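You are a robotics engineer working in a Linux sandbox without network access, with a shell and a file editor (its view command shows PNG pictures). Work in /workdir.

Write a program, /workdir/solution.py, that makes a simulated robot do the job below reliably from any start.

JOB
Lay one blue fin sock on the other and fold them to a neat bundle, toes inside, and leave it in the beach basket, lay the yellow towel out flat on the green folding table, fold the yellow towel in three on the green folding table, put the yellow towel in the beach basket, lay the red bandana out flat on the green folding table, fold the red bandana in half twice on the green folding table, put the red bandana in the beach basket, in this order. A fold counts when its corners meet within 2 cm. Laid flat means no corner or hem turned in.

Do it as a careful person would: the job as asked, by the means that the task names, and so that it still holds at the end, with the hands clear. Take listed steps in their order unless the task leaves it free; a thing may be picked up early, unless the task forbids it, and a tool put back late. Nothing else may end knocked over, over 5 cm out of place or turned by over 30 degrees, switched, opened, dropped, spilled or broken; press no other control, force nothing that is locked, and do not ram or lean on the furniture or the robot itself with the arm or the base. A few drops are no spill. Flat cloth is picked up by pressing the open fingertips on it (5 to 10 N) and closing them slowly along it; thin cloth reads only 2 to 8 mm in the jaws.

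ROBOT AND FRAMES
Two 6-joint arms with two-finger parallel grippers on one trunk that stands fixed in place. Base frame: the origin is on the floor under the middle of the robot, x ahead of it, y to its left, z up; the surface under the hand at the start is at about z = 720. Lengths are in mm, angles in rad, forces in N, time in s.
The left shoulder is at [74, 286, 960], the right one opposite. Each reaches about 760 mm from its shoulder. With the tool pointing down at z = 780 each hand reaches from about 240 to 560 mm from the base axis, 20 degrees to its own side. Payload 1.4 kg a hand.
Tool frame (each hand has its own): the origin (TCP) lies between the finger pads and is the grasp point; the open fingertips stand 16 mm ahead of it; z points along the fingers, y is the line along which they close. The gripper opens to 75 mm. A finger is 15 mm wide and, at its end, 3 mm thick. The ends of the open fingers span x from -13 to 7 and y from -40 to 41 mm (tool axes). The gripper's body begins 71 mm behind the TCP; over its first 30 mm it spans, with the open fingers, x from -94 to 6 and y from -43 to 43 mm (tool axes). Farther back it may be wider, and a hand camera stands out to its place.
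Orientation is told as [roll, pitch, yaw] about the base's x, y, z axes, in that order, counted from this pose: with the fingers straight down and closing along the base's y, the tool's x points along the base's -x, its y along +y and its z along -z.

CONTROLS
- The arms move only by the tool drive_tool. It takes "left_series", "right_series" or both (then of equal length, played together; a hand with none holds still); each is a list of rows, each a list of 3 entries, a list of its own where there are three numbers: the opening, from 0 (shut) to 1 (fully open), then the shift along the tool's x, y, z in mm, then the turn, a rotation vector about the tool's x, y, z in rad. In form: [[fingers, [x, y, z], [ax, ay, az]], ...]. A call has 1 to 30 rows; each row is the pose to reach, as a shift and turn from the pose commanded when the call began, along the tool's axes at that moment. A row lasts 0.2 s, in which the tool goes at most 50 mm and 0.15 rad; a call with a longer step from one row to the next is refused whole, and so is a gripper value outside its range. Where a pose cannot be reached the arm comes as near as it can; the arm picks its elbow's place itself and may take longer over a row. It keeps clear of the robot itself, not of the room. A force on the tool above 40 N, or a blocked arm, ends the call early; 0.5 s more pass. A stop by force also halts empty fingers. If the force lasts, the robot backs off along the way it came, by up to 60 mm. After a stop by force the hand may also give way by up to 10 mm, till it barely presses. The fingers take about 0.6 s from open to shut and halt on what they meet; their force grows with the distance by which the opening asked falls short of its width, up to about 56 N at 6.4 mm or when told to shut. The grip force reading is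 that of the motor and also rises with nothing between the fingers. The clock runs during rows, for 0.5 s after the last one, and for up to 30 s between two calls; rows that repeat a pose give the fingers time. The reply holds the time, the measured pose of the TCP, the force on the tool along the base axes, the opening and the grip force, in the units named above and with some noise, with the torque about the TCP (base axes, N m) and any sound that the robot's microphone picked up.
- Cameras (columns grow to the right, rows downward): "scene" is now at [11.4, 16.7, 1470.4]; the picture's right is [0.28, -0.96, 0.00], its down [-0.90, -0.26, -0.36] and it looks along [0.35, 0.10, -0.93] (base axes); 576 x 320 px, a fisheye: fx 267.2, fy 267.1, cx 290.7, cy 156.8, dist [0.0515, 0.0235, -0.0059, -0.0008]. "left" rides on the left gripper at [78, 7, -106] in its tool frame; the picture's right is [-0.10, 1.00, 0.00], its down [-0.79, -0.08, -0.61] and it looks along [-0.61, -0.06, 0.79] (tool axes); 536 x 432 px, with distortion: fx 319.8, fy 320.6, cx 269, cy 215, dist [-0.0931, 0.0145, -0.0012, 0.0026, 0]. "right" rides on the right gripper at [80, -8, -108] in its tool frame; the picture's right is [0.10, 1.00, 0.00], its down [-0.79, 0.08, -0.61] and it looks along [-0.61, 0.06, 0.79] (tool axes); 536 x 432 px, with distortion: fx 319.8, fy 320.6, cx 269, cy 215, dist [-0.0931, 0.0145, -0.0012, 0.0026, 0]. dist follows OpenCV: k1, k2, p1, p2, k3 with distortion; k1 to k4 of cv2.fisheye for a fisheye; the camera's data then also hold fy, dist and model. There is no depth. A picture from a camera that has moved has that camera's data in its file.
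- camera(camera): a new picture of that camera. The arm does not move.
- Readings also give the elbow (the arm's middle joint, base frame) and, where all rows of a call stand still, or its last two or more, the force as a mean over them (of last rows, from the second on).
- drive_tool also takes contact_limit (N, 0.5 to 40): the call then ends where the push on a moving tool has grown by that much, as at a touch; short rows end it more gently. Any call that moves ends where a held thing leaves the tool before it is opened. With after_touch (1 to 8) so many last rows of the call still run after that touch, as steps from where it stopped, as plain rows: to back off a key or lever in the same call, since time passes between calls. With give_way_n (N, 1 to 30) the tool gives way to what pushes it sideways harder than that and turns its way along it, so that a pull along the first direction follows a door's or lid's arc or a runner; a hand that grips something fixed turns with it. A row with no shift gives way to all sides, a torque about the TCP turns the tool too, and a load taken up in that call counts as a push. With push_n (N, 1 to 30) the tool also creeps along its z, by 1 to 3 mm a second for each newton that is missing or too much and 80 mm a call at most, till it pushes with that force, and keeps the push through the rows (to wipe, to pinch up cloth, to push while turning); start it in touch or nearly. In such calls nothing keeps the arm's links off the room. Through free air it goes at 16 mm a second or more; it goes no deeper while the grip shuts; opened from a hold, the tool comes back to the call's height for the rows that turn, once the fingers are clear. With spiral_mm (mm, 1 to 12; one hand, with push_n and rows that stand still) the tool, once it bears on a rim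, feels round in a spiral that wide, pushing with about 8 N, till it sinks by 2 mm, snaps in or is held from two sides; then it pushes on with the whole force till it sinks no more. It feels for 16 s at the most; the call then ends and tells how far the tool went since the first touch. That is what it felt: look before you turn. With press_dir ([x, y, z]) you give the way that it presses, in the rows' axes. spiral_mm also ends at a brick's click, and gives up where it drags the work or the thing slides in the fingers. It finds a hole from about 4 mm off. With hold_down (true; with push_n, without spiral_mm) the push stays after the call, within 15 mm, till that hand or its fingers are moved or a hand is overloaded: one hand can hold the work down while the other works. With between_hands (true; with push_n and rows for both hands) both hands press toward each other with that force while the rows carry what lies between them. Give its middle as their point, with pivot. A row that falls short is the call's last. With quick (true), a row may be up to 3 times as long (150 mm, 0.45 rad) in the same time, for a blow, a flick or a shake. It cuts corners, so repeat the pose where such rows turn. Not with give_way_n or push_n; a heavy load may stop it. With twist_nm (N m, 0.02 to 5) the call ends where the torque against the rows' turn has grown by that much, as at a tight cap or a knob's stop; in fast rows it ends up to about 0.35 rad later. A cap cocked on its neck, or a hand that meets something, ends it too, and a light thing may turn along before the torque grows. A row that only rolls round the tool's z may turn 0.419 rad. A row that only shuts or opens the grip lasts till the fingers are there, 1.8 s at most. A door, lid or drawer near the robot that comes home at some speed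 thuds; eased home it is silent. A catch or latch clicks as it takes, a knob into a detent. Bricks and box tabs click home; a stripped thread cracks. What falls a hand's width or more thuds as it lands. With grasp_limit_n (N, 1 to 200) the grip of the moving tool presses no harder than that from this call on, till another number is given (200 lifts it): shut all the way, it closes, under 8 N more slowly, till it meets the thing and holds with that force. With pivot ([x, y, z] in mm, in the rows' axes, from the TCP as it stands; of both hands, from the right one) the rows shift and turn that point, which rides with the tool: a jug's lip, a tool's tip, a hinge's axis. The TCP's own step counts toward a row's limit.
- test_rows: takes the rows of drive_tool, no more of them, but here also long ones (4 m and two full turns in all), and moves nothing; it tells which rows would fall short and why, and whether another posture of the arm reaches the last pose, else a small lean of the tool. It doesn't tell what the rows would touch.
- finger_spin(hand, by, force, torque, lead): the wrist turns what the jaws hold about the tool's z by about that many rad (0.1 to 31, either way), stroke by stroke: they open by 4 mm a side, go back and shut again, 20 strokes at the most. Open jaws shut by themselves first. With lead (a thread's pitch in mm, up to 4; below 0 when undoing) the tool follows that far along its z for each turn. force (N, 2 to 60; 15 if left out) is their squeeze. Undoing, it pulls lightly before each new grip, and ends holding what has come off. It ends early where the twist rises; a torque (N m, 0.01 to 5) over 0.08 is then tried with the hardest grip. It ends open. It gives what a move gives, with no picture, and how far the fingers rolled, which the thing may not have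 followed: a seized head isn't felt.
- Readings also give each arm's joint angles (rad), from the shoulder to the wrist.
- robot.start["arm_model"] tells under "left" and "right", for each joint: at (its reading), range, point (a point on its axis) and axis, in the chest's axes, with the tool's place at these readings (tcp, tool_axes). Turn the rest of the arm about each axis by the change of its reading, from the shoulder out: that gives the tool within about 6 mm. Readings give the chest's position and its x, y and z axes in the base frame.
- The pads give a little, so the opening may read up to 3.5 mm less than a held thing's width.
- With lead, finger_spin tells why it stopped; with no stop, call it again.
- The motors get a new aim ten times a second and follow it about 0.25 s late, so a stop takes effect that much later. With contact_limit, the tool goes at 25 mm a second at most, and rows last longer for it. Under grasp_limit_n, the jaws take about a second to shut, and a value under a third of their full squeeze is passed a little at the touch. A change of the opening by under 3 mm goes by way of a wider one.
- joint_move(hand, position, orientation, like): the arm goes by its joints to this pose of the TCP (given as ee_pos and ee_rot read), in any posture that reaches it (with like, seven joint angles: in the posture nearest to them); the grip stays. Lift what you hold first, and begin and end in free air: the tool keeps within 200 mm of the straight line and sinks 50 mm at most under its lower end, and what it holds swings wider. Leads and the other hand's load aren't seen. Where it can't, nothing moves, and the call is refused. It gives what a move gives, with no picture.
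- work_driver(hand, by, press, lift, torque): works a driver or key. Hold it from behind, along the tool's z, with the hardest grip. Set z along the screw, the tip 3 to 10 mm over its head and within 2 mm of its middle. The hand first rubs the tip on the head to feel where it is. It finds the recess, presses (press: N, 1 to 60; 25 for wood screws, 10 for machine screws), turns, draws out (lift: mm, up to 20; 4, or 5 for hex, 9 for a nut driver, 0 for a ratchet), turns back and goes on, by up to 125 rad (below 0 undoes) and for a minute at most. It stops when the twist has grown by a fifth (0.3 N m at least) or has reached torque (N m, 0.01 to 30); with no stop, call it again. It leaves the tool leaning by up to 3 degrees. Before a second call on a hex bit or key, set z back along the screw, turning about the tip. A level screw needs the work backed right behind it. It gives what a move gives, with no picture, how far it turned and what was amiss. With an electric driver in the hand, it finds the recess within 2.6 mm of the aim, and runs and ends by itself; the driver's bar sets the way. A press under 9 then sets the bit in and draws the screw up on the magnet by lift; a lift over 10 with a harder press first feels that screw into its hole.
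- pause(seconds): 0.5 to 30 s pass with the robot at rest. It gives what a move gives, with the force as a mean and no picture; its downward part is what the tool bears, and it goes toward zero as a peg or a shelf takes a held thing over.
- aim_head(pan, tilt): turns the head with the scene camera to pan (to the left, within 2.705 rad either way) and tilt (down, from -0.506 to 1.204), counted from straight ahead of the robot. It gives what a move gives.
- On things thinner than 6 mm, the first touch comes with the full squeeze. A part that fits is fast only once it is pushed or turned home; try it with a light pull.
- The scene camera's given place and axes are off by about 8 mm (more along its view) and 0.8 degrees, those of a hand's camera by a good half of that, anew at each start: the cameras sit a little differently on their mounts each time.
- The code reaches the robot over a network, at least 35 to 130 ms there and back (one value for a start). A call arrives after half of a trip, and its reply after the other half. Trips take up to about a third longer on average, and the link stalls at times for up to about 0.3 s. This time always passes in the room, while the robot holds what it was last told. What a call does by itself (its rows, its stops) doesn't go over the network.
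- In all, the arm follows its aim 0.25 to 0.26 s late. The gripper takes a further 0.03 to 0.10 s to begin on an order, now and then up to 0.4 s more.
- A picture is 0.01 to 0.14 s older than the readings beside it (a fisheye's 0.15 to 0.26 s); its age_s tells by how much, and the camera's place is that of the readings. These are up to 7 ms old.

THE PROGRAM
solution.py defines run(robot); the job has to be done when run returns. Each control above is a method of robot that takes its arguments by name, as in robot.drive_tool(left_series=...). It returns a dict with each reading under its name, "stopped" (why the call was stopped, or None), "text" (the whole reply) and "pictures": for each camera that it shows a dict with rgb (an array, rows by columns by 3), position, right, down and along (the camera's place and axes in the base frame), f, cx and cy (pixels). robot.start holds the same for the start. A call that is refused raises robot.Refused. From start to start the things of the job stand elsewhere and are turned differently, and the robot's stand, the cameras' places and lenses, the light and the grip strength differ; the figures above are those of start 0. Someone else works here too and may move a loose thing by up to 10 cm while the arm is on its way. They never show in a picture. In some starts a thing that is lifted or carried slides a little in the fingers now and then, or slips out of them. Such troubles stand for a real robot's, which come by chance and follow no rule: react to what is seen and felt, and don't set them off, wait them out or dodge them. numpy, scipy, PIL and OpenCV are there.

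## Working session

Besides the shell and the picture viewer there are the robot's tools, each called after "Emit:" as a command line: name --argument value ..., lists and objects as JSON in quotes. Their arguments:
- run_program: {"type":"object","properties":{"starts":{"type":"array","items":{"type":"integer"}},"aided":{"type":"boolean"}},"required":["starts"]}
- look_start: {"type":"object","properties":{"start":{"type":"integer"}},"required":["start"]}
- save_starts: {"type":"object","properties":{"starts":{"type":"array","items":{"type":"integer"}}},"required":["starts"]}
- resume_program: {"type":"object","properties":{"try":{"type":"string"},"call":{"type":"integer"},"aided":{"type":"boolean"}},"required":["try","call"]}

Start 0 reads:
time: 0.0
left_ee_pos: [270.7, 35.4, 975.2]
left_ee_rot: [-0.012, -0.002, -0.002]
left_force: [-0.2, -0.5, 0.8]
left_ft_torque: [0.03, -0.01, 0.0]
left_width: 75.2
left_gripper_force: 0.1
left_joint angles: [0.801, 0.36, 0.0, 1.417, 1.354, 1.564, 0.801]
left_elbow: [140.0, 219.1, 1206.1]
right_ee_pos: [319.0, -233.2, 974.3]
right_ee_rot: [0.007, -0.003, -0.002]
right_force: [1.7, 0.9, -0.6]
right_ft_torque: [0.01, 0.03, -0.01]
right_width: 74.7
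right_gripper_force: 0.0
right_joint angles: [0.213, 0.14, 0.0, 1.698, 1.299, 1.564, 0.215]
right_elbow: [115.5, -287.9, 1219.1]
chest position: [0.0, 0.1, 959.8]
chest axes: [[1.0, -0.0002, 0.0], [0.0002, 1.0, 0.0], [0.0, 0.0, 1.0]]
head pan, tilt: [0.283, 1.201]
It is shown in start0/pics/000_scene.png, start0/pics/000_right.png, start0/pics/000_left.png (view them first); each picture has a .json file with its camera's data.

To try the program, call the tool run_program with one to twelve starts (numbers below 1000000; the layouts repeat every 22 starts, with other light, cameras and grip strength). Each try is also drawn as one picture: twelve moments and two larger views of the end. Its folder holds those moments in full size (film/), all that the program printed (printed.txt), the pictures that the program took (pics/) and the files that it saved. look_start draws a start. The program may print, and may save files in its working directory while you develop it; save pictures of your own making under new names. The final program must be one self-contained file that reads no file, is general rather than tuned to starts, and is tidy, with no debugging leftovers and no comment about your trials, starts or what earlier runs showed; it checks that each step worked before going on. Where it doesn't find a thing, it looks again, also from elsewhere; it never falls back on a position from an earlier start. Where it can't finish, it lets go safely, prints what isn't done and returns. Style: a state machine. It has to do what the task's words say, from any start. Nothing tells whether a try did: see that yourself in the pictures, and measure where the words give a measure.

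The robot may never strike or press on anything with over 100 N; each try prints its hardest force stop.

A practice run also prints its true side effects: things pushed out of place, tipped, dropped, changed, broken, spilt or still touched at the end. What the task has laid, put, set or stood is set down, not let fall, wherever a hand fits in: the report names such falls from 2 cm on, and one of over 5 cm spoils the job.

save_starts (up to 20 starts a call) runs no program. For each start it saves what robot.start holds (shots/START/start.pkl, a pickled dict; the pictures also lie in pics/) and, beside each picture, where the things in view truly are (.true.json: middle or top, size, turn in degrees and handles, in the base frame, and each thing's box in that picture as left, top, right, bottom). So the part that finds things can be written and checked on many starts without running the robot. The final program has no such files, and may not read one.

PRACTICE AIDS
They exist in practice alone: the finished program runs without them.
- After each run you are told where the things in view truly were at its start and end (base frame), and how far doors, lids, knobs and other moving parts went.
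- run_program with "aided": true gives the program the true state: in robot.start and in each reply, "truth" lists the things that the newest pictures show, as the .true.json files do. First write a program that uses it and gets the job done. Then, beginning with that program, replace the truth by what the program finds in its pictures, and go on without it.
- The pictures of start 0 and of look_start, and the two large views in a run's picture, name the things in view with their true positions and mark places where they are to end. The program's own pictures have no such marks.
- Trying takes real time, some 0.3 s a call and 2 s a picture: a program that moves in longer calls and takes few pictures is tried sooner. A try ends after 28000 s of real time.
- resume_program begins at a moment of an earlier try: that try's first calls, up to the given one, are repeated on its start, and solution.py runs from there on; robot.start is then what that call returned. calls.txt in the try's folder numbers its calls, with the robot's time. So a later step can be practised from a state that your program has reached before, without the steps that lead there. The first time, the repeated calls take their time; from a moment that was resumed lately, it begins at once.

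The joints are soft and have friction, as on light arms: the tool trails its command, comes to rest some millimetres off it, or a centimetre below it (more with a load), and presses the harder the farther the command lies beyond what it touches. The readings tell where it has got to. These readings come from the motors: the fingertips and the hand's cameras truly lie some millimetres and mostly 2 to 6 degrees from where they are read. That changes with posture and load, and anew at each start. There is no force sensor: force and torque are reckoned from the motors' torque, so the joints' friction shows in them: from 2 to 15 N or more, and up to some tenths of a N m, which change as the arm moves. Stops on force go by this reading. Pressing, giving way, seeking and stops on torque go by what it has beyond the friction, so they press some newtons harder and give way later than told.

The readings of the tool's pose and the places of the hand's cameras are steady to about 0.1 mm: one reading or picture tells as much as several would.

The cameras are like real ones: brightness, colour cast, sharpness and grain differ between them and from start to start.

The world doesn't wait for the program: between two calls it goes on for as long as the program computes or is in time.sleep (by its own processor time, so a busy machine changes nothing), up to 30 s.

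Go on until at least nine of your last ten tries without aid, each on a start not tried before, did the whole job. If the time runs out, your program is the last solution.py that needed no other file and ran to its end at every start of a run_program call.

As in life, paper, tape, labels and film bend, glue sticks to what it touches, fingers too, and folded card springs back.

```bash
cd /workdir && ls -laR . | head -50 && cat start0/pics/*.json; nproc; free -g; python3 -c "import cv2,scipy,numpy,sys;print(cv2.__version__,scipy.__version__,numpy.__version__,sys.version)"; pip list 2>/dev/null
```

```text
.:
total 16
drwxr-xr-x  4 agent agent 4096 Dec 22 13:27 .
drwxr-xr-x 22 root  root  4096 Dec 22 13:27 ..
drwxr-xr-x  2 agent agent 4096 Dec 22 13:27 pics
drwxr-xr-x  3 agent agent 4096 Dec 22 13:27 start0

./pics:
total 8
drwxr-xr-x 2 agent agent 4096 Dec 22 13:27 .
drwxr-xr-x 4 agent agent 4096 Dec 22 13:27 ..

./start0:
total 12
drwxr-xr-x 3 agent agent 4096 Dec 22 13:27 .
drwxr-xr-x 4 agent agent 4096 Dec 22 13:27 ..
drwxr-xr-x 2 agent agent 4096 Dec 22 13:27 pics

./start0/pics:
total 916
drwxr-xr-x 2 agent agent   4096 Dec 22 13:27 .
drwxr-xr-x 3 agent agent   4096 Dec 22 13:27 ..
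-rw-r--r-- 1 agent agent    274 Jan  1  1970 000_left.json
-rw-r--r-- 1 agent agent 295899 Jan  1  1970 000_left.png
-rw-r--r-- 1 agent agent    273 Jan  1  1970 000_right.json
-rw-r--r-- 1 agent agent 325131 Jan  1  1970 000_right.png
-rw-r--r-- 1 agent agent    266 Jan  1  1970 000_scene.json
-rw-r--r-- 1 agent agent 289189 Jan  1  1970 000_scene.png
{"position": [191.8, 44.8, 1080.9], "right": [0.0994, 0.995, -0.0105], "down": [0.7855, -0.072, 0.6147], "along": [0.6108, -0.0694, -0.7887], "f": 319.8, "cx": 269.0, "cy": 215.0, "fy": 320.6, "dist": [-0.0931, 0.0145, -0.0012, 0.0026, 0], "model": "radial", "age_s": 0.036}{"position": [237.5, -242.4, 1081.3], "right": [-0.0949, 0.9955, 0.0078], "down": [0.7853, 0.07, 0.6151], "along": [0.6118, 0.0645, -0.7884], "f": 319.8, "cx": 269.0, "cy": 215.0, "fy": 320.6, "dist": [-0.0931, 0.0145, -0.0012, 0.0026, 0], "model": "radial", "age_s": 0.03}{"position": [11.4, 16.7, 1470.4], "right": [0.2789, -0.9603, 0.0], "down": [-0.895, -0.26, -0.3624], "along": [0.348, 0.1011, -0.932], "f": 267.2, "cx": 290.7, "cy": 156.8, "fy": 267.1, "dist": [0.0515, 0.0235, -0.0059, -0.0008], "model": "fisheye", "age_s": 0.219}2
               total        used        free      shared  buff/cache   available
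Mem:               3           0           3           0           0           3
Swap:              0           0           0
4.12.0 1.16.1 2.3.5 3.13.15 (main, Aug  5 2026, 12:25:43) [GCC 15.3.0]
```

View /workdir/start0/pics/000_scene.png

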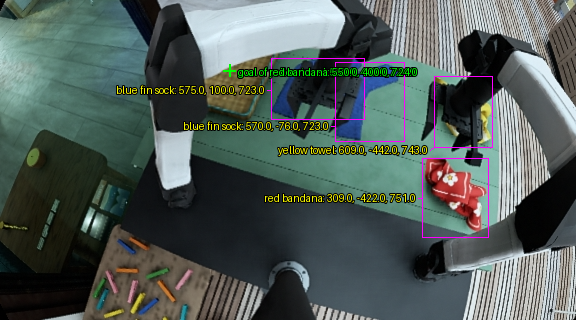

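View /workdir/start0/pics/000_right.png

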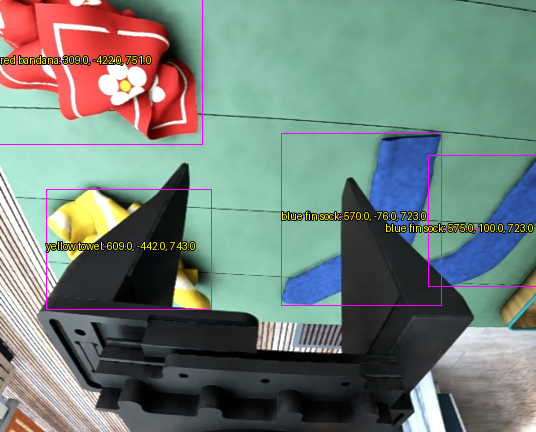

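View /workdir/start0/pics/000_left.png

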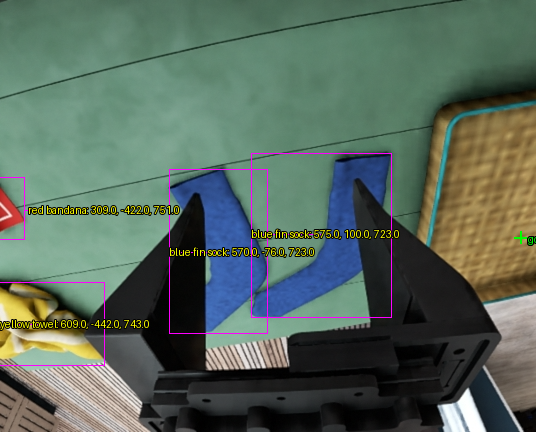

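Emit:
save_starts --starts '[0,1,2,3,4,5,6,7,8,9,10,11]'

```text
shots/0: start.pkl, pics/000_scene.true.json, pics/000_right.true.json, pics/000_left.true.json
shots/1: start.pkl, pics/000_scene.true.json, pics/000_right.true.json, pics/000_left.true.json
shots/2: start.pkl, pics/000_scene.true.json, pics/000_right.true.json, pics/000_left.true.json
shots/3: start.pkl, pics/000_scene.true.json, pics/000_right.true.json, pics/000_left.true.json
shots/4: start.pkl, pics/000_scene.true.json, pics/000_right.true.json, pics/000_left.true.json
shots/5: start.pkl, pics/000_scene.true.json, pics/000_right.true.json, pics/000_left.true.json
shots/6: start.pkl, pics/000_scene.true.json, pics/000_right.true.json, pics/000_left.true.json
shots/7: start.pkl, pics/000_scene.true.json, pics/000_right.true.json, pics/000_left.true.json
shots/8: start.pkl, pics/000_scene.true.json, pics/000_right.true.json, pics/000_left.true.json
shots/9: start.pkl, pics/000_scene.true.json, pics/000_right.true.json, pics/000_left.true.json
shots/10: start.pkl, pics/000_scene.true.json, pics/000_right.true.json, pics/000_left.true.json
shots/11: start.pkl, pics/000_scene.true.json, pics/000_right.true.json, pics/000_left.true.json
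```

Emit:
look_start --start 1

```text
time: 0.0
left_ee_pos: [280.9, 274.2, 975.9]
left_ee_rot: [0.007, 0.014, -0.002]
left_force: [-0.1, -0.2, -0.6]
left_ft_torque: [0.0, -0.01, 0.0]
left_width: 74.9
left_gripper_force: 0.0
left_joint angles: [0.101, -0.01, 0.0, 1.854, 1.311, 1.578, 0.099]
left_elbow: [78.1, 298.6, 1222.3]
right_ee_pos: [272.1, 6.6, 974.0]
right_ee_rot: [0.005, 0.005, 0.003]
right_force: [-0.1, 0.1, 0.5]
right_ft_torque: [0.01, -0.01, -0.02]
right_width: 74.8
right_gripper_force: 0.1
right_joint angles: [0.873, 0.508, 0.0, 1.211, 1.422, 1.564, 0.869]
right_elbow: [154.4, -186.7, 1190.8]
chest position: [0.2, 0.0, 960.0]
chest axes: [[1.0, 0.0, 0.0], [0.0, 1.0, 0.0], [0.0, 0.0, 1.0]]
head pan, tilt: [-0.133, 0.998]
pictures: runs/002_start1/pics/000_scene.png, runs/002_start1/pics/000_right.png, runs/002_start1/pics/000_left.png
```

```bash
cd /workdir && ls shots/0/pics; cat shots/0/pics/000_scene.true.json; echo; for i in 1 2 3 4 5 6 7 8 9 10 11; do cat shots/$i/pics/000_scene.true.json; echo; done; python3 -c "
import pickle
d=pickle.load(open('shots/0/start.pkl','rb'))
for k,v in d.items():
    if k!='pictures': print(k,':',v)
for k,v in d['pictures'].items(): print(k,{a:(b if a!='rgb' else b.shape) for a,b in v.items()})
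"
```

```text
000_left.json
000_left.png
000_left.true.json
000_right.json
000_right.png
000_right.true.json
000_scene.json
000_scene.png
000_scene.true.json
{"time_s": 0.0, "things": [{"name": "beach basket", "top": [550.0, 400.0, 724.0], "size": [282.0, 392.0], "yaw": 90.0}, {"name": "blue fin sock", "centre": [570.0, -76.0, 723.0], "corners": [[728.0, -130.0, 725.0], [384.0, -17.0, 723.0], [394.0, -92.0, 726.0], [716.0, -187.0, 725.0]], "top_z": 730.0, "own_corners": [[721.0, -184.0, 726.0], [607.0, -1.0, 722.0], [384.0, -17.0, 723.0], [394.0, -92.0, 726.0]], "lies_open": 1.0, "neck": [591.0, -97.0, 722.0], "box": [335, 62, 404, 141]}, {"name": "blue fin sock", "centre": [575.0, 100.0, 723.0], "corners": [[716.0, 10.0, 725.0], [409.0, 203.0, 723.0], [401.0, 128.0, 726.0], [691.0, -42.0, 725.0]], "top_z": 730.0, "own_corners": [[696.0, -41.0, 726.0], [630.0, 165.0, 722.0], [409.0, 203.0, 723.0], [401.0, 128.0, 726.0]], "lies_open": 1.0, "neck": [591.0, 75.0, 722.0], "box": [271, 58, 364, 119]}, {"name": "yellow towel", "centre": [609.0, -442.0, 743.0], "corners": [[695.0, -538.0, 738.0], [709.0, -313.0, 764.0], [524.0, -403.0, 725.0], [544.0, -554.0, 741.0]], "top_z": 789.0, "own_corners": [[661.0, -484.0, 723.0], [571.0, -565.0, 723.0], [510.0, -502.0, 732.0], [709.0, -313.0, 764.0]], "lies_open": 0.27, "box": [434, 76, 492, 147]}, {"name": "green folding table", "top": [450.0, -10.0, 720.0], "size": [1180.0, 680.0], "yaw": 90.0}, {"name": "red bandana", "centre": [309.0, -422.0, 751.0], "corners": [[403.0, -319.0, 722.0], [288.0, -339.0, 738.0], [216.0, -546.0, 721.0], [331.0, -520.0, 754.0]], "top_z": 805.0, "own_corners": [[268.0, -409.0, 721.0], [403.0, -319.0, 722.0], [260.0, -430.0, 799.0], [216.0, -546.0, 721.0]], "lies_open": 0.15, "box": [422, 158, 488, 237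]}]}
{"time_s": 0.0, "things": [{"name": "beach basket", "top": [400.0, -350.0, 724.0], "size": [282.0, 392.0], "yaw": -90.0}, {"name": "blue fin sock", "centre": [380.0, 126.0, 723.0], "corners": [[222.0, 180.0, 725.0], [566.0, 67.0, 723.0], [556.0, 142.0, 726.0], [234.0, 237.0, 725.0]], "top_z": 730.0, "own_corners": [[229.0, 234.0, 726.0], [343.0, 50.0, 722.0], [566.0, 67.0, 723.0], [556.0, 142.0, 726.0]], "lies_open": 1.0, "neck": [359.0, 147.0, 722.0], "box": [197, 150, 261, 249]}, {"name": "blue fin sock", "centre": [375.0, -51.0, 723.0], "corners": [[234.0, 39.0, 725.0], [541.0, -153.0, 723.0], [549.0, -78.0, 726.0], [259.0, 92.0, 725.0]], "top_z": 730.0, "own_corners": [[254.0, 91.0, 726.0], [320.0, -115.0, 722.0], [541.0, -153.0, 723.0], [549.0, -78.0, 726.0]], "lies_open": 1.0, "neck": [359.0, -25.0, 722.0], "box": [246, 146, 316, 238]}, {"name": "yellow towel", "centre": [301.0, 445.0, 742.0], "corners": [[197.0, 513.0, 733.0], [267.0, 289.0, 726.0], [396.0, 442.0, 725.0], [339.0, 571.0, 730.0]], "top_z": 790.0, "own_corners": [[244.0, 471.0, 723.0], [305.0, 576.0, 723.0], [368.0, 528.0, 730.0], [267.0, 289.0, 726.0]], "lies_open": 0.26, "box": [105, 194, 187, 265]}, {"name": "green folding table", "top": [500.0, 60.0, 720.0], "size": [1180.0, 680.0], "yaw": -90.0}, {"name": "red bandana", "centre": [640.0, 426.0, 751.0], "corners": [[542.0, 327.0, 721.0], [682.0, 348.0, 725.0], [701.0, 536.0, 721.0], [683.0, 566.0, 721.0]], "top_z": 823.0, "own_corners": [[671.0, 416.0, 721.0], [542.0, 327.0, 721.0], [695.0, 416.0, 721.0], [683.0, 566.0, 721.0]], "lies_open": 0.14, "box": [133, 115, 185, 160]}, {"name": "beach basket", "centre": [400.0, -350.0, 740.0], "size": [290.0, 400.0, 40.0], "yaw": -90.0, "tilt": 0, "foot_top_z": [720.0, 760.0], "box": [325, 139, 437,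 238]}]}
{"time_s": 0.0, "things": [{"name": "beach basket", "top": [493.0, -573.0, 724.0], "size": [282.0, 392.0], "yaw": 88.0}, {"name": "blue fin sock", "centre": [380.0, -74.0, 723.0], "corners": [[222.0, -20.0, 725.0], [566.0, -133.0, 723.0], [556.0, -58.0, 726.0], [234.0, 37.0, 725.0]], "top_z": 730.0, "own_corners": [[229.0, 34.0, 726.0], [343.0, -149.0, 722.0], [566.0, -133.0, 723.0], [556.0, -58.0, 726.0]], "lies_open": 1.0, "neck": [359.0, -53.0, 722.0], "box": [289, 207, 359, 305]}, {"name": "blue fin sock", "centre": [375.0, -250.0, 723.0], "corners": [[234.0, -161.0, 725.0], [541.0, -353.0, 723.0], [549.0, -278.0, 726.0], [259.0, -108.0, 725.0]], "top_z": 730.0, "own_corners": [[254.0, -109.0, 726.0], [320.0, -315.0, 722.0], [541.0, -353.0, 723.0], [549.0, -278.0, 726.0]], "lies_open": 1.0, "neck": [359.0, -225.0, 722.0], "box": [340, 229, 414, 305]}, {"name": "yellow towel", "centre": [361.0, 273.0, 741.0], "corners": [[275.0, 362.0, 736.0], [295.0, 128.0, 726.0], [455.0, 246.0, 723.0], [405.0, 405.0, 723.0]], "top_z": 784.0, "own_corners": [[310.0, 315.0, 723.0], [405.0, 405.0, 723.0], [453.0, 337.0, 735.0], [295.0, 128.0, 726.0]], "lies_open": 0.27, "box": [179, 215, 262, 283]}, {"name": "green folding table", "top": [500.0, -140.0, 720.0], "size": [1180.0, 680.0], "yaw": -90.0}, {"name": "red bandana", "centre": [662.0, 245.0, 749.0], "corners": [[556.0, 154.0, 721.0], [634.0, 143.0, 738.0], [753.0, 361.0, 740.0], [637.0, 343.0, 743.0]], "top_z": 825.0, "own_corners": [[684.0, 237.0, 721.0], [556.0, 154.0, 721.0], [733.0, 237.0, 721.0], [753.0, 361.0, 740.0]], "lies_open": 0.14, "box": [252, 188, 258, 196]}]}
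{"time_s": 0.0, "things": [{"name": "beach basket", "top": [400.0, -750.0, 724.0], "size": [282.0, 392.0], "yaw": -90.0}, {"name": "blue fin sock", "centre": [380.0, -274.0, 723.0], "corners": [[222.0, -220.0, 725.0], [566.0, -333.0, 723.0], [556.0, -258.0, 726.0], [234.0, -163.0, 725.0]], "top_z": 730.0, "own_corners": [[229.0, -166.0, 726.0], [343.0, -349.0, 722.0], [566.0, -333.0, 723.0], [556.0, -258.0, 726.0]], "lies_open": 1.0, "neck": [359.0, -253.0, 722.0], "box": [342, 205, 399, 305]}, {"name": "blue fin sock", "centre": [375.0, -450.0, 723.0], "corners": [[234.0, -361.0, 725.0], [541.0, -553.0, 723.0], [549.0, -478.0, 726.0], [260.0, -308.0, 725.0]], "top_z": 730.0, "own_corners": [[254.0, -309.0, 726.0], [320.0, -515.0, 722.0], [541.0, -553.0, 723.0], [549.0, -478.0, 726.0]], "lies_open": 1.0, "neck": [359.0, -425.0, 722.0], "box": [388, 210, 446, 295]}, {"name": "yellow towel", "centre": [385.0, 47.0, 743.0], "corners": [[256.0, -19.0, 723.0], [340.0, -79.0, 738.0], [488.0, 24.0, 730.0], [421.0, 166.0, 724.0]], "top_z": 787.0, "own_corners": [[337.0, 82.0, 723.0], [421.0, 166.0, 724.0], [466.0, 114.0, 732.0], [256.0, -19.0, 723.0]], "lies_open": 0.25, "box": [233, 234, 313, 299]}, {"name": "green folding table", "top": [500.0, -340.0, 720.0], "size": [1180.0, 680.0], "yaw": -90.0}, {"name": "red bandana", "centre": [653.0, 96.0, 750.0], "corners": [[581.0, 164.0, 736.0], [614.0, -46.0, 726.0], [727.0, 45.0, 724.0], [679.0, 241.0, 721.0]], "top_z": 823.0, "own_corners": [[682.0, 99.0, 721.0], [614.0, -46.0, 726.0], [714.0, 96.0, 721.0], [679.0, 241.0, 721.0]], "lies_open": 0.14}]}
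{"time_s": 0.0, "things": [{"name": "beach basket", "top": [562.0, -427.0, 724.0], "size": [282.0, 392.0], "yaw": -94.0}, {"name": "blue fin sock", "centre": [380.0, 26.0, 723.0], "corners": [[222.0, 80.0, 725.0], [566.0, -33.0, 723.0], [556.0, 42.0, 726.0], [234.0, 137.0, 725.0]], "top_z": 730.0, "own_corners": [[229.0, 134.0, 726.0], [343.0, -50.0, 722.0], [566.0, -33.0, 723.0], [556.0, 42.0, 726.0]], "lies_open": 1.0, "neck": [359.0, 47.0, 722.0], "box": [215, 219, 283, 329]}, {"name": "blue fin sock", "centre": [375.0, -151.0, 723.0], "corners": [[234.0, -61.0, 725.0], [541.0, -253.0, 723.0], [549.0, -178.0, 726.0], [259.0, -8.0, 725.0]], "top_z": 730.0, "own_corners": [[254.0, -9.0, 726.0], [320.0, -215.0, 722.0], [541.0, -253.0, 723.0], [549.0, -178.0, 726.0]], "lies_open": 1.0, "neck": [359.0, -125.0, 722.0], "box": [271, 246, 338, 313]}, {"name": "yellow towel", "centre": [327.0, 296.0, 741.0], "corners": [[230.0, 372.0, 740.0], [273.0, 171.0, 723.0], [430.0, 271.0, 725.0], [360.0, 420.0, 724.0]], "top_z": 780.0, "own_corners": [[275.0, 336.0, 723.0], [360.0, 420.0, 724.0], [409.0, 360.0, 731.0], [205.0, 237.0, 723.0]], "lies_open": 0.26, "box": [126, 259, 213, 342]}, {"name": "green folding table", "top": [500.0, -40.0, 720.0], "size": [1180.0, 680.0], "yaw": -90.0}, {"name": "red bandana", "centre": [604.0, 299.0, 749.0], "corners": [[528.0, 172.0, 731.0], [593.0, 185.0, 731.0], [685.0, 436.0, 721.0], [557.0, 374.0, 757.0]], "top_z": 819.0, "own_corners": [[623.0, 312.0, 721.0], [528.0, 172.0, 731.0], [669.0, 329.0, 733.0], [685.0, 436.0, 721.0]], "lies_open": 0.15, "box": [173, 198, 206, 240]}]}
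{"time_s": 0.0, "things": [{"name": "blue fin sock", "centre": [330.0, -224.0, 723.0], "corners": [[172.0, -170.0, 725.0], [516.0, -283.0, 723.0], [506.0, -208.0, 726.0], [184.0, -113.0, 725.0]], "top_z": 730.0, "own_corners": [[179.0, -116.0, 726.0], [293.0, -300.0, 722.0], [516.0, -283.0, 723.0], [506.0, -208.0, 726.0]], "lies_open": 1.0, "neck": [309.0, -203.0, 722.0], "box": [244, 83, 306, 185]}, {"name": "blue fin sock", "centre": [325.0, -401.0, 723.0], "corners": [[184.0, -311.0, 725.0], [491.0, -503.0, 723.0], [499.0, -428.0, 726.0], [209.0, -258.0, 725.0]], "top_z": 730.0, "own_corners": [[204.0, -259.0, 726.0], [270.0, -465.0, 722.0], [491.0, -503.0, 723.0], [499.0, -428.0, 726.0]], "lies_open": 1.0, "neck": [309.0, -375.0, 722.0], "box": [299, 58, 351, 154]}, {"name": "yellow towel", "centre": [269.0, 125.0, 742.0], "corners": [[175.0, 191.0, 734.0], [223.0, -1.0, 723.0], [384.0, 153.0, 726.0], [311.0, 250.0, 731.0]], "top_z": 789.0, "own_corners": [[220.0, 159.0, 723.0], [296.0, 252.0, 723.0], [352.0, 192.0, 732.0], [162.0, 73.0, 723.0]], "lies_open": 0.25, "box": [148, 178, 239, 254]}, {"name": "green folding table", "top": [450.0, -290.0, 720.0], "size": [1180.0, 680.0], "yaw": -90.0}, {"name": "red bandana", "centre": [561.0, 94.0, 748.0], "corners": [[482.0, 153.0, 737.0], [553.0, -50.0, 726.0], [610.0, 1.0, 728.0], [530.0, 235.0, 721.0]], "top_z": 814.0, "own_corners": [[572.0, 105.0, 721.0], [553.0, -50.0, 726.0], [614.0, 114.0, 723.0], [530.0, 235.0, 721.0]], "lies_open": 0.14, "box": [130, 105, 162, 166]}]}
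{"time_s": 0.0, "things": [{"name": "beach basket", "top": [477.0, -447.0, 724.0], "size": [282.0, 392.0], "yaw": -92.0}, {"name": "blue fin sock", "centre": [380.0, 26.0, 723.0], "corners": [[222.0, 80.0, 725.0], [566.0, -33.0, 723.0], [556.0, 42.0, 726.0], [234.0, 137.0, 725.0]], "top_z": 730.0, "own_corners": [[229.0, 134.0, 726.0], [343.0, -50.0, 722.0], [566.0, -33.0, 723.0], [556.0, 42.0, 726.0]], "lies_open": 1.0, "neck": [359.0, 47.0, 722.0], "box": [255, 90, 327, 186]}, {"name": "blue fin sock", "centre": [375.0, -151.0, 723.0], "corners": [[234.0, -61.0, 725.0], [541.0, -253.0, 723.0], [549.0, -178.0, 726.0], [259.0, -8.0, 725.0]], "top_z": 730.0, "own_corners": [[254.0, -9.0, 726.0], [320.0, -215.0, 722.0], [541.0, -253.0, 723.0], [549.0, -178.0, 726.0]], "lies_open": 1.0, "neck": [359.0, -125.0, 722.0], "box": [305, 108, 385, 187]}, {"name": "yellow towel", "centre": [391.0, 384.0, 742.0], "corners": [[286.0, 447.0, 739.0], [322.0, 236.0, 734.0], [483.0, 368.0, 724.0], [410.0, 524.0, 723.0]], "top_z": 781.0, "own_corners": [[342.0, 403.0, 723.0], [410.0, 524.0, 723.0], [455.0, 465.0, 731.0], [322.0, 236.0, 734.0]], "lies_open": 0.25, "box": [156, 92, 230, 150]}, {"name": "green folding table", "top": [500.0, -40.0, 720.0], "size": [1180.0, 680.0], "yaw": -90.0}, {"name": "red bandana", "centre": [680.0, 348.0, 756.0], "corners": [[583.0, 249.0, 729.0], [660.0, 249.0, 743.0], [754.0, 475.0, 721.0], [669.0, 454.0, 754.0]], "top_z": 834.0, "own_corners": [[709.0, 350.0, 721.0], [583.0, 249.0, 729.0], [731.0, 330.0, 728.0], [754.0, 475.0, 721.0]], "lies_open": 0.13, "box": [206, 32, 249, 80]}]}
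{"time_s": 0.0, "things": [{"name": "beach basket", "top": [476.0, -513.0, 724.0], "size": [282.0, 392.0], "yaw": -88.0}, {"name": "blue fin sock", "centre": [430.0, -24.0, 723.0], "corners": [[272.0, 30.0, 725.0], [616.0, -83.0, 723.0], [606.0, -8.0, 726.0], [284.0, 87.0, 725.0]], "top_z": 730.0, "own_corners": [[279.0, 84.0, 726.0], [393.0, -100.0, 722.0], [616.0, -83.0, 723.0], [606.0, -8.0, 726.0]], "lies_open": 1.0, "neck": [409.0, -3.0, 722.0], "box": [263, 189, 330, 284]}, {"name": "blue fin sock", "centre": [425.0, -201.0, 723.0], "corners": [[284.0, -111.0, 725.0], [591.0, -303.0, 723.0], [599.0, -228.0, 726.0], [309.0, -58.0, 725.0]], "top_z": 730.0, "own_corners": [[304.0, -59.0, 726.0], [370.0, -265.0, 722.0], [591.0, -303.0, 723.0], [599.0, -228.0, 726.0]], "lies_open": 1.0, "neck": [409.0, -175.0, 722.0], "box": [315, 215, 384, 280]}, {"name": "yellow towel", "centre": [428.0, 295.0, 743.0], "corners": [[317.0, 346.0, 735.0], [349.0, 160.0, 756.0], [532.0, 313.0, 723.0], [427.0, 423.0, 737.0]], "top_z": 788.0, "own_corners": [[371.0, 310.0, 723.0], [415.0, 423.0, 725.0], [483.0, 387.0, 731.0], [349.0, 160.0, 756.0]], "lies_open": 0.24, "box": [166, 203, 244, 268]}, {"name": "green folding table", "top": [550.0, -90.0, 720.0], "size": [1180.0, 680.0], "yaw": -90.0}, {"name": "red bandana", "centre": [726.0, 331.0, 750.0], "corners": [[683.0, 421.0, 729.0], [645.0, 210.0, 721.0], [803.0, 256.0, 721.0], [783.0, 450.0, 721.0]], "top_z": 836.0, "own_corners": [[748.0, 333.0, 721.0], [645.0, 210.0, 721.0], [787.0, 319.0, 723.0], [783.0, 450.0, 721.0]], "lies_open": 0.15, "box": [201, 146, 239, 184]}]}
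{"time_s": 0.0, "things": [{"name": "beach basket", "top": [450.0, -500.0, 724.0], "size": [282.0, 392.0], "yaw": -90.0}, {"name": "blue fin sock", "centre": [430.0, -24.0, 723.0], "corners": [[272.0, 30.0, 725.0], [616.0, -83.0, 723.0], [606.0, -8.0, 726.0], [284.0, 87.0, 725.0]], "top_z": 730.0, "own_corners": [[279.0, 84.0, 726.0], [393.0, -100.0, 722.0], [616.0, -83.0, 723.0], [606.0, -8.0, 726.0]], "lies_open": 1.0, "neck": [409.0, -3.0, 722.0], "box": [297, 83, 373, 169]}, {"name": "blue fin sock", "centre": [425.0, -201.0, 723.0], "corners": [[284.0, -111.0, 725.0], [591.0, -303.0, 723.0], [599.0, -228.0, 726.0], [309.0, -58.0, 725.0]], "top_z": 730.0, "own_corners": [[304.0, -59.0, 726.0], [370.0, -265.0, 722.0], [591.0, -303.0, 723.0], [599.0, -228.0, 726.0]], "lies_open": 1.0, "neck": [409.0, -175.0, 722.0], "box": [346, 128, 427, 180]}, {"name": "yellow towel", "centre": [338.0, 275.0, 742.0], "corners": [[192.0, 248.0, 748.0], [246.0, 175.0, 723.0], [427.0, 222.0, 734.0], [410.0, 385.0, 728.0]], "top_z": 780.0, "own_corners": [[303.0, 317.0, 723.0], [410.0, 385.0, 728.0], [433.0, 310.0, 730.0], [192.0, 248.0, 748.0]], "lies_open": 0.25, "box": [207, 92, 273, 169]}, {"name": "green folding table", "top": [550.0, -90.0, 720.0], "size": [1180.0, 680.0], "yaw": -90.0}, {"name": "red bandana", "centre": [657.0, 267.0, 744.0], "corners": [[610.0, 359.0, 732.0], [541.0, 163.0, 725.0], [751.0, 203.0, 726.0], [753.0, 366.0, 721.0]], "top_z": 801.0, "own_corners": [[672.0, 261.0, 721.0], [541.0, 163.0, 725.0], [691.0, 250.0, 721.0], [753.0, 366.0, 721.0]], "lies_open": 0.19, "box": [271, 32, 306, 86]}]}
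{"time_s": 0.0, "things": [{"name": "beach basket", "top": [400.0, -750.0, 724.0], "size": [282.0, 392.0], "yaw": -90.0}, {"name": "blue fin sock", "centre": [380.0, -274.0, 723.0], "corners": [[222.0, -220.0, 725.0], [566.0, -333.0, 723.0], [556.0, -258.0, 726.0], [234.0, -163.0, 725.0]], "top_z": 730.0, "own_corners": [[229.0, -166.0, 726.0], [343.0, -349.0, 722.0], [566.0, -333.0, 723.0], [556.0, -258.0, 726.0]], "lies_open": 1.0, "neck": [359.0, -253.0, 722.0], "box": [250, 68, 310, 168]}, {"name": "blue fin sock", "centre": [375.0, -450.0, 723.0], "corners": [[234.0, -361.0, 725.0], [541.0, -553.0, 723.0], [549.0, -478.0, 726.0], [260.0, -308.0, 725.0]], "top_z": 730.0, "own_corners": [[254.0, -309.0, 726.0], [320.0, -515.0, 722.0], [541.0, -553.0, 723.0], [549.0, -478.0, 726.0]], "lies_open": 1.0, "neck": [359.0, -425.0, 722.0], "box": [309, 57, 353, 137]}, {"name": "yellow towel", "centre": [313.0, -8.0, 743.0], "corners": [[238.0, 98.0, 735.0], [231.0, -158.0, 723.0], [405.0, -51.0, 737.0], [365.0, 111.0, 727.0]], "top_z": 786.0, "own_corners": [[267.0, 40.0, 723.0], [365.0, 111.0, 727.0], [392.0, 48.0, 748.0], [231.0, -158.0, 723.0]], "lies_open": 0.27, "box": [177, 140, 279, 215]}, {"name": "green folding table", "top": [500.0, -340.0, 720.0], "size": [1180.0, 680.0], "yaw": -90.0}, {"name": "red bandana", "centre": [656.0, 1.0, 745.0], "corners": [[595.0, 71.0, 742.0], [586.0, -134.0, 723.0], [753.0, -40.0, 732.0], [696.0, 139.0, 721.0]], "top_z": 809.0, "own_corners": [[670.0, 7.0, 721.0], [586.0, -134.0, 723.0], [740.0, 3.0, 721.0], [696.0, 139.0, 721.0]], "lies_open": 0.16, "box": [138, 77, 216, 111]}]}
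{"time_s": 0.0, "things": [{"name": "beach basket", "top": [430.0, -433.0, 724.0], "size": [282.0, 392.0], "yaw": 95.0}, {"name": "blue fin sock", "centre": [380.0, 26.0, 723.0], "corners": [[222.0, 80.0, 725.0], [566.0, -33.0, 723.0], [556.0, 42.0, 726.0], [234.0, 137.0, 725.0]], "top_z": 730.0, "own_corners": [[229.0, 134.0, 726.0], [343.0, -49.0, 722.0], [566.0, -33.0, 723.0], [556.0, 42.0, 726.0]], "lies_open": 1.0, "neck": [359.0, 47.0, 722.0], "box": [258, 100, 330, 190]}, {"name": "blue fin sock", "centre": [375.0, -150.0, 723.0], "corners": [[234.0, -61.0, 725.0], [541.0, -253.0, 723.0], [549.0, -178.0, 726.0], [259.0, -8.0, 725.0]], "top_z": 730.0, "own_corners": [[254.0, -9.0, 726.0], [320.0, -215.0, 722.0], [541.0, -253.0, 723.0], [549.0, -178.0, 726.0]], "lies_open": 1.0, "neck": [359.0, -125.0, 722.0], "box": [308, 113, 389, 194]}, {"name": "yellow towel", "centre": [305.0, 377.0, 743.0], "corners": [[199.0, 443.0, 735.0], [214.0, 265.0, 754.0], [406.0, 376.0, 724.0], [328.0, 510.0, 734.0]], "top_z": 792.0, "own_corners": [[246.0, 403.0, 723.0], [316.0, 511.0, 723.0], [367.0, 453.0, 729.0], [214.0, 265.0, 754.0]], "lies_open": 0.26, "box": [158, 117, 221, 181]}, {"name": "green folding table", "top": [500.0, -40.0, 720.0], "size": [1180.0, 680.0], "yaw": -90.0}, {"name": "red bandana", "centre": [618.0, 401.0, 751.0], "corners": [[557.0, 276.0, 723.0], [631.0, 301.0, 742.0], [634.0, 536.0, 721.0], [620.0, 530.0, 728.0]], "top_z": 811.0, "own_corners": [[635.0, 414.0, 721.0], [557.0, 276.0, 723.0], [682.0, 418.0, 742.0], [634.0, 536.0, 721.0]], "lies_open": 0.14, "box": [191, 54, 242, 93]}]}
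{"time_s": 0.0, "things": [{"name": "beach basket", "top": [400.0, -450.0, 724.0], "size": [282.0, 392.0], "yaw": -90.0}, {"name": "blue fin sock", "centre": [380.0, 26.0, 723.0], "corners": [[222.0, 80.0, 725.0], [566.0, -33.0, 723.0], [556.0, 42.0, 726.0], [234.0, 137.0, 725.0]], "top_z": 730.0, "own_corners": [[229.0, 134.0, 726.0], [343.0, -50.0, 722.0], [566.0, -33.0, 723.0], [556.0, 42.0, 726.0]], "lies_open": 1.0, "neck": [359.0, 47.0, 722.0], "box": [227, 169, 297, 271]}, {"name": "blue fin sock", "centre": [375.0, -151.0, 723.0], "corners": [[234.0, -61.0, 725.0], [541.0, -253.0, 723.0], [549.0, -178.0, 726.0], [259.0, -8.0, 725.0]], "top_z": 730.0, "own_corners": [[254.0, -9.0, 726.0], [320.0, -215.0, 722.0], [541.0, -253.0, 723.0], [549.0, -178.0, 726.0]], "lies_open": 1.0, "neck": [359.0, -125.0, 722.0], "box": [281, 196, 354, 263]}, {"name": "yellow towel", "centre": [371.0, 385.0, 742.0], "corners": [[301.0, 485.0, 736.0], [285.0, 282.0, 735.0], [465.0, 343.0, 727.0], [440.0, 493.0, 735.0]], "top_z": 785.0, "own_corners": [[331.0, 431.0, 723.0], [430.0, 495.0, 723.0], [468.0, 427.0, 732.0], [237.0, 355.0, 723.0]], "lies_open": 0.26, "box": [119, 188, 189, 266]}, {"name": "green folding table", "top": [500.0, -40.0, 720.0], "size": [1180.0, 680.0], "yaw": -90.0}, {"name": "red bandana", "centre": [637.0, 309.0, 747.0], "corners": [[554.0, 353.0, 725.0], [589.0, 158.0, 728.0], [740.0, 295.0, 729.0], [660.0, 460.0, 725.0]], "top_z": 808.0, "own_corners": [[650.0, 316.0, 721.0], [589.0, 158.0, 728.0], [738.0, 309.0, 721.0], [660.0, 460.0, 725.0]], "lies_open": 0.17, "box": [169, 132, 230, 172]}]}
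stopped : None
text : time: 0.0
left_ee_pos: [270.7, 35.4, 975.2]
left_ee_rot: [-0.012, -0.002, -0.002]
left_force: [-0.2, -0.5, 0.8]
left_ft_torque: [0.03, -0.01, 0.0]
left_width: 75.2
left_gripper_force: 0.1
left_joint angles: [0.801, 0.36, 0.0, 1.417, 1.354, 1.564, 0.801]
left_elbow: [140.0, 219.1, 1206.1]
right_ee_pos: [319.0, -233.2, 974.3]
right_ee_rot: [0.007, -0.003, -0.002]
right_force: [1.7, 0.9, -0.6]
right_ft_torque: [0.01, 0.03, -0.01]
right_width: 74.7
right_gripper_force: 0.0
right_joint angles: [0.213, 0.14, 0.0, 1.698, 1.299, 1.564, 0.215]
right_elbow: [115.5, -287.9, 1219.1]
chest position: [0.0, 0.1, 959.8]
chest axes: [[1.0, -0.0002, 0.0], [0.0002, 1.0, 0.0], [0.0, 0.0, 1.0]]
head pan, tilt: [0.283, 1.201]
time : 0.0
left_ee_pos : [270.7, 35.4, 975.2]
left_ee_rot : [-0.012, -0.002, -0.002]
left_force : [-0.2, -0.5, 0.8]
left_ft_torque : [0.03, -0.01, 0.0]
left_width : 75.2
left_gripper_force : 0.1
left_joint angles : [0.801, 0.36, 0.0, 1.417, 1.354, 1.564, 0.801]
left_elbow : [140.0, 219.1, 1206.1]
right_ee_pos : [319.0, -233.2, 974.3]
right_ee_rot : [0.007, -0.003, -0.002]
right_force : [1.7, 0.9, -0.6]
right_ft_torque : [0.01, 0.03, -0.01]
right_width : 74.7
right_gripper_force : 0.0
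right_joint angles : [0.213, 0.14, 0.0, 1.698, 1.299, 1.564, 0.215]
right_elbow : [115.5, -287.9, 1219.1]
chest position : [0.0, 0.1, 959.8]
chest axes : [[1.0, -0.0002, 0.0], [0.0002, 1.0, 0.0], [0.0, 0.0, 1.0]]
head pan, tilt : [0.283, 1.201]
arm_model : {'left': {'at': [0.80163, 0.35971, 0.0, 1.41756, 1.3542, 1.56451, 0.80041], 'range': [[-2.58309, 3.01942], [-1.53589, 2.05949], [0.0, 0.0], [0.03491, 3.05433], [-1.53589, 1.53589], [0.03491, 3.10669], [-2.05949, 2.05949]], 'point': [[60.0, 300.0, -40.9], [73.9, 285.6, 0.0], [73.9, 285.6, 0.0], [138.5, 218.9, 247.1], [313.9, 37.7, 255.6], [341.9, 8.8, 182.0], [314.5, 36.8, 146.3]], 'axis': [[0.0, 0.0, -1.0], [0.7184, 0.6956, 0.0], [0.0, 0.0, 0.0], [0.7184, 0.6956, 0.0], [0.7184, 0.6956, 0.0], [0.6956, -0.7184, 0.0102], [-0.0025, 0.0117, 0.9999]], 'slides': [False, False, False, False, False, False, False], 'tcp': [270.8, 35.3, 15.2], 'tool_axes': [[-1.0, 0.0011, -0.0025], [0.0012, 0.9999, -0.0117], [0.0025, -0.0117, -0.9999]]}, 'right': {'at': [0.21328, 0.13998, 0.0, 1.69768, 1.29887, 1.56451, 0.21502], 'range': [[-2.58309, 3.01942], [-1.53589, 2.05949], [0.0, 0.0], [0.03491, 3.05433], [-1.53589, 1.53589], [0.03491, 3.10669], [-2.05949, 2.05949]], 'point': [[60.0, -300.0, -40.9], [79.5, -295.7, 0.0], [79.5, -295.7, 0.0], [115.5, -288.0, 261.4], [362.0, -234.6, 254.7], [400.9, -226.2, 180.9], [362.5, -234.3, 145.4]], 'axis': [[0.0, 0.0, 1.0], [-0.2117, 0.9773, 0.0], [0.0, 0.0, 0.0], [-0.2117, 0.9773, 0.0], [-0.2117, 0.9773, 0.0], [-0.9773, -0.2116, -0.0051], [0.0037, 0.0073, -1.0]], 'slides': [False, False, False, False, False, False, False], 'tcp': [318.9, -233.2, 14.3], 'tool_axes': [[-1.0, 0.0017, -0.0037], [0.0017, 1.0, 0.0073], [0.0037, 0.0073, -1.0]]}}
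scene {'position': array([  11.4,   16.7, 1470.4]), 'right': array([ 0.2789, -0.9603,  0.    ]), 'down': array([-0.895 , -0.26  , -0.3624]), 'along': array([ 0.348 ,  0.1011, -0.932 ]), 'f': 267.2, 'cx': 290.7, 'cy': 156.8, 'fy': 267.1, 'dist': array([ 0.0515,  0.0235, -0.0059, -0.0008]), 'model': 'fisheye', 'age_s': 0.219, 'rgb': (320, 576, 3)}
right {'position': array([ 237.5, -242.4, 1081.3]), 'right': array([-0.0949,  0.9955,  0.0078]), 'down': array([0.7853, 0.07  , 0.6151]), 'along': array([ 0.6118,  0.0645, -0.7884]), 'f': 319.8, 'cx': 269.0, 'cy': 215.0, 'fy': 320.6, 'dist': array([-0.0931,  0.0145, -0.0012,  0.0026,  0.    ]), 'model': 'radial', 'age_s': 0.03, 'rgb': (432, 536, 3)}
left {'position': array([ 191.8,   44.8, 1080.9]), 'right': array([ 0.0994,  0.995 , -0.0105]), 'down': array([ 0.7855, -0.072 ,  0.6147]), 'along': array([ 0.6108, -0.0694, -0.7887]), 'f': 319.8, 'cx': 269.0, 'cy': 215.0, 'fy': 320.6, 'dist': array([-0.0931,  0.0145, -0.0012,  0.0026,  0.    ]), 'model': 'radial', 'age_s': 0.036, 'rgb': (432, 536, 3)}
```

```bash
cd /workdir && mkdir -p tmp && python3 -c "
import cv2,numpy as np
ims=[cv2.imread(f'shots/{i}/pics/000_scene.png') for i in range(12)]
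cv2.imwrite('tmp/a.png',np.vstack([np.hstack(ims[i*3:i*3+3]) for i in range(4)]))
"
```

```text
(no output)
```

View /workdir/tmp/a.png

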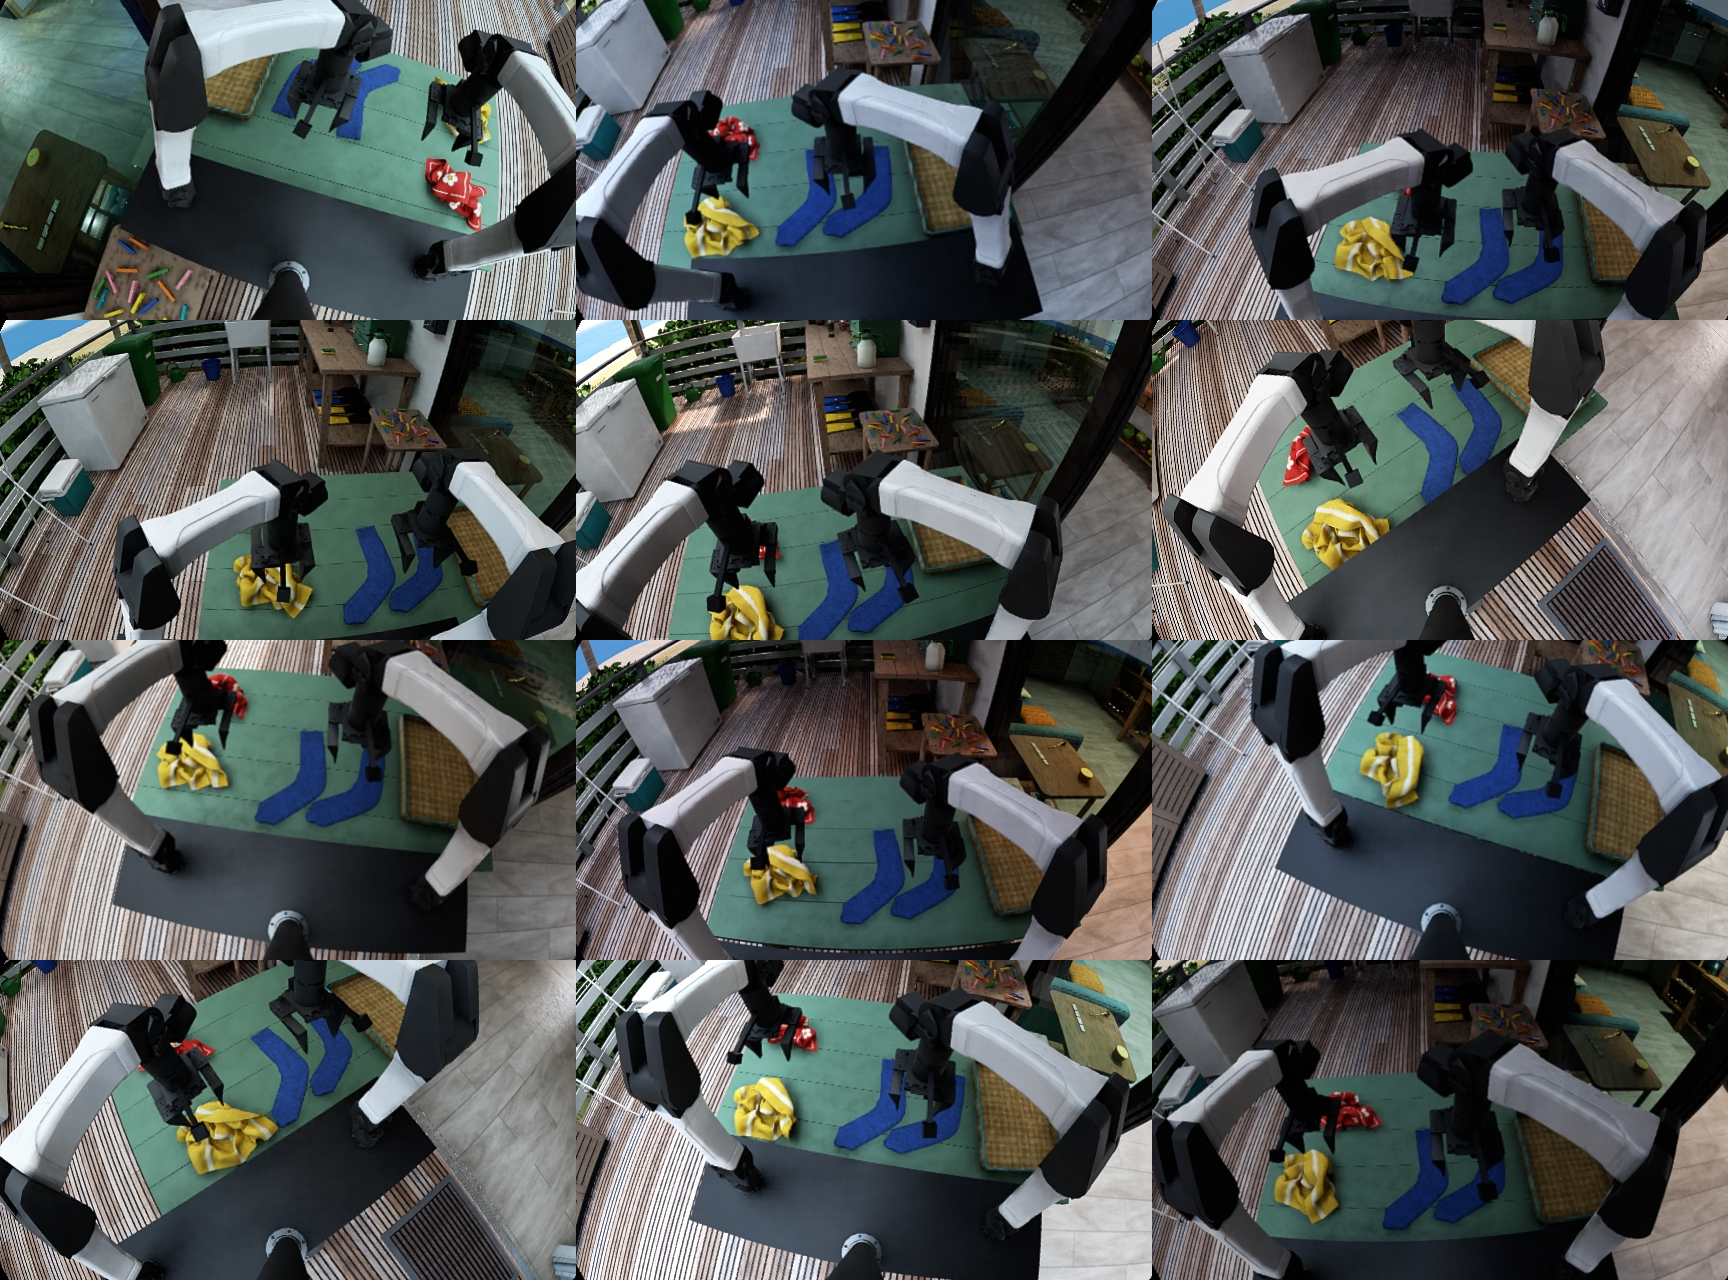

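Emit:
save_starts --starts '[12,13,14,15,16,17,18,19,20,21,22,23]'

```text
shots/12: start.pkl, pics/000_scene.true.json, pics/000_right.true.json, pics/000_left.true.json
shots/13: start.pkl, pics/000_scene.true.json, pics/000_right.true.json, pics/000_left.true.json
shots/14: start.pkl, pics/000_scene.true.json, pics/000_right.true.json, pics/000_left.true.json
shots/15: start.pkl, pics/000_scene.true.json, pics/000_right.true.json, pics/000_left.true.json
shots/16: start.pkl, pics/000_scene.true.json, pics/000_right.true.json, pics/000_left.true.json
shots/17: start.pkl, pics/000_scene.true.json, pics/000_right.true.json, pics/000_left.true.json
shots/18: start.pkl, pics/000_scene.true.json, pics/000_right.true.json, pics/000_left.true.json
shots/19: start.pkl, pics/000_scene.true.json, pics/000_right.true.json, pics/000_left.true.json
shots/20: start.pkl, pics/000_scene.true.json, pics/000_right.true.json, pics/000_left.true.json
shots/21: start.pkl, pics/000_scene.true.json, pics/000_right.true.json, pics/000_left.true.json
shots/22: start.pkl, pics/000_scene.true.json, pics/000_right.true.json, pics/000_left.true.json
shots/23: start.pkl, pics/000_scene.true.json, pics/000_right.true.json, pics/000_left.true.json
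```

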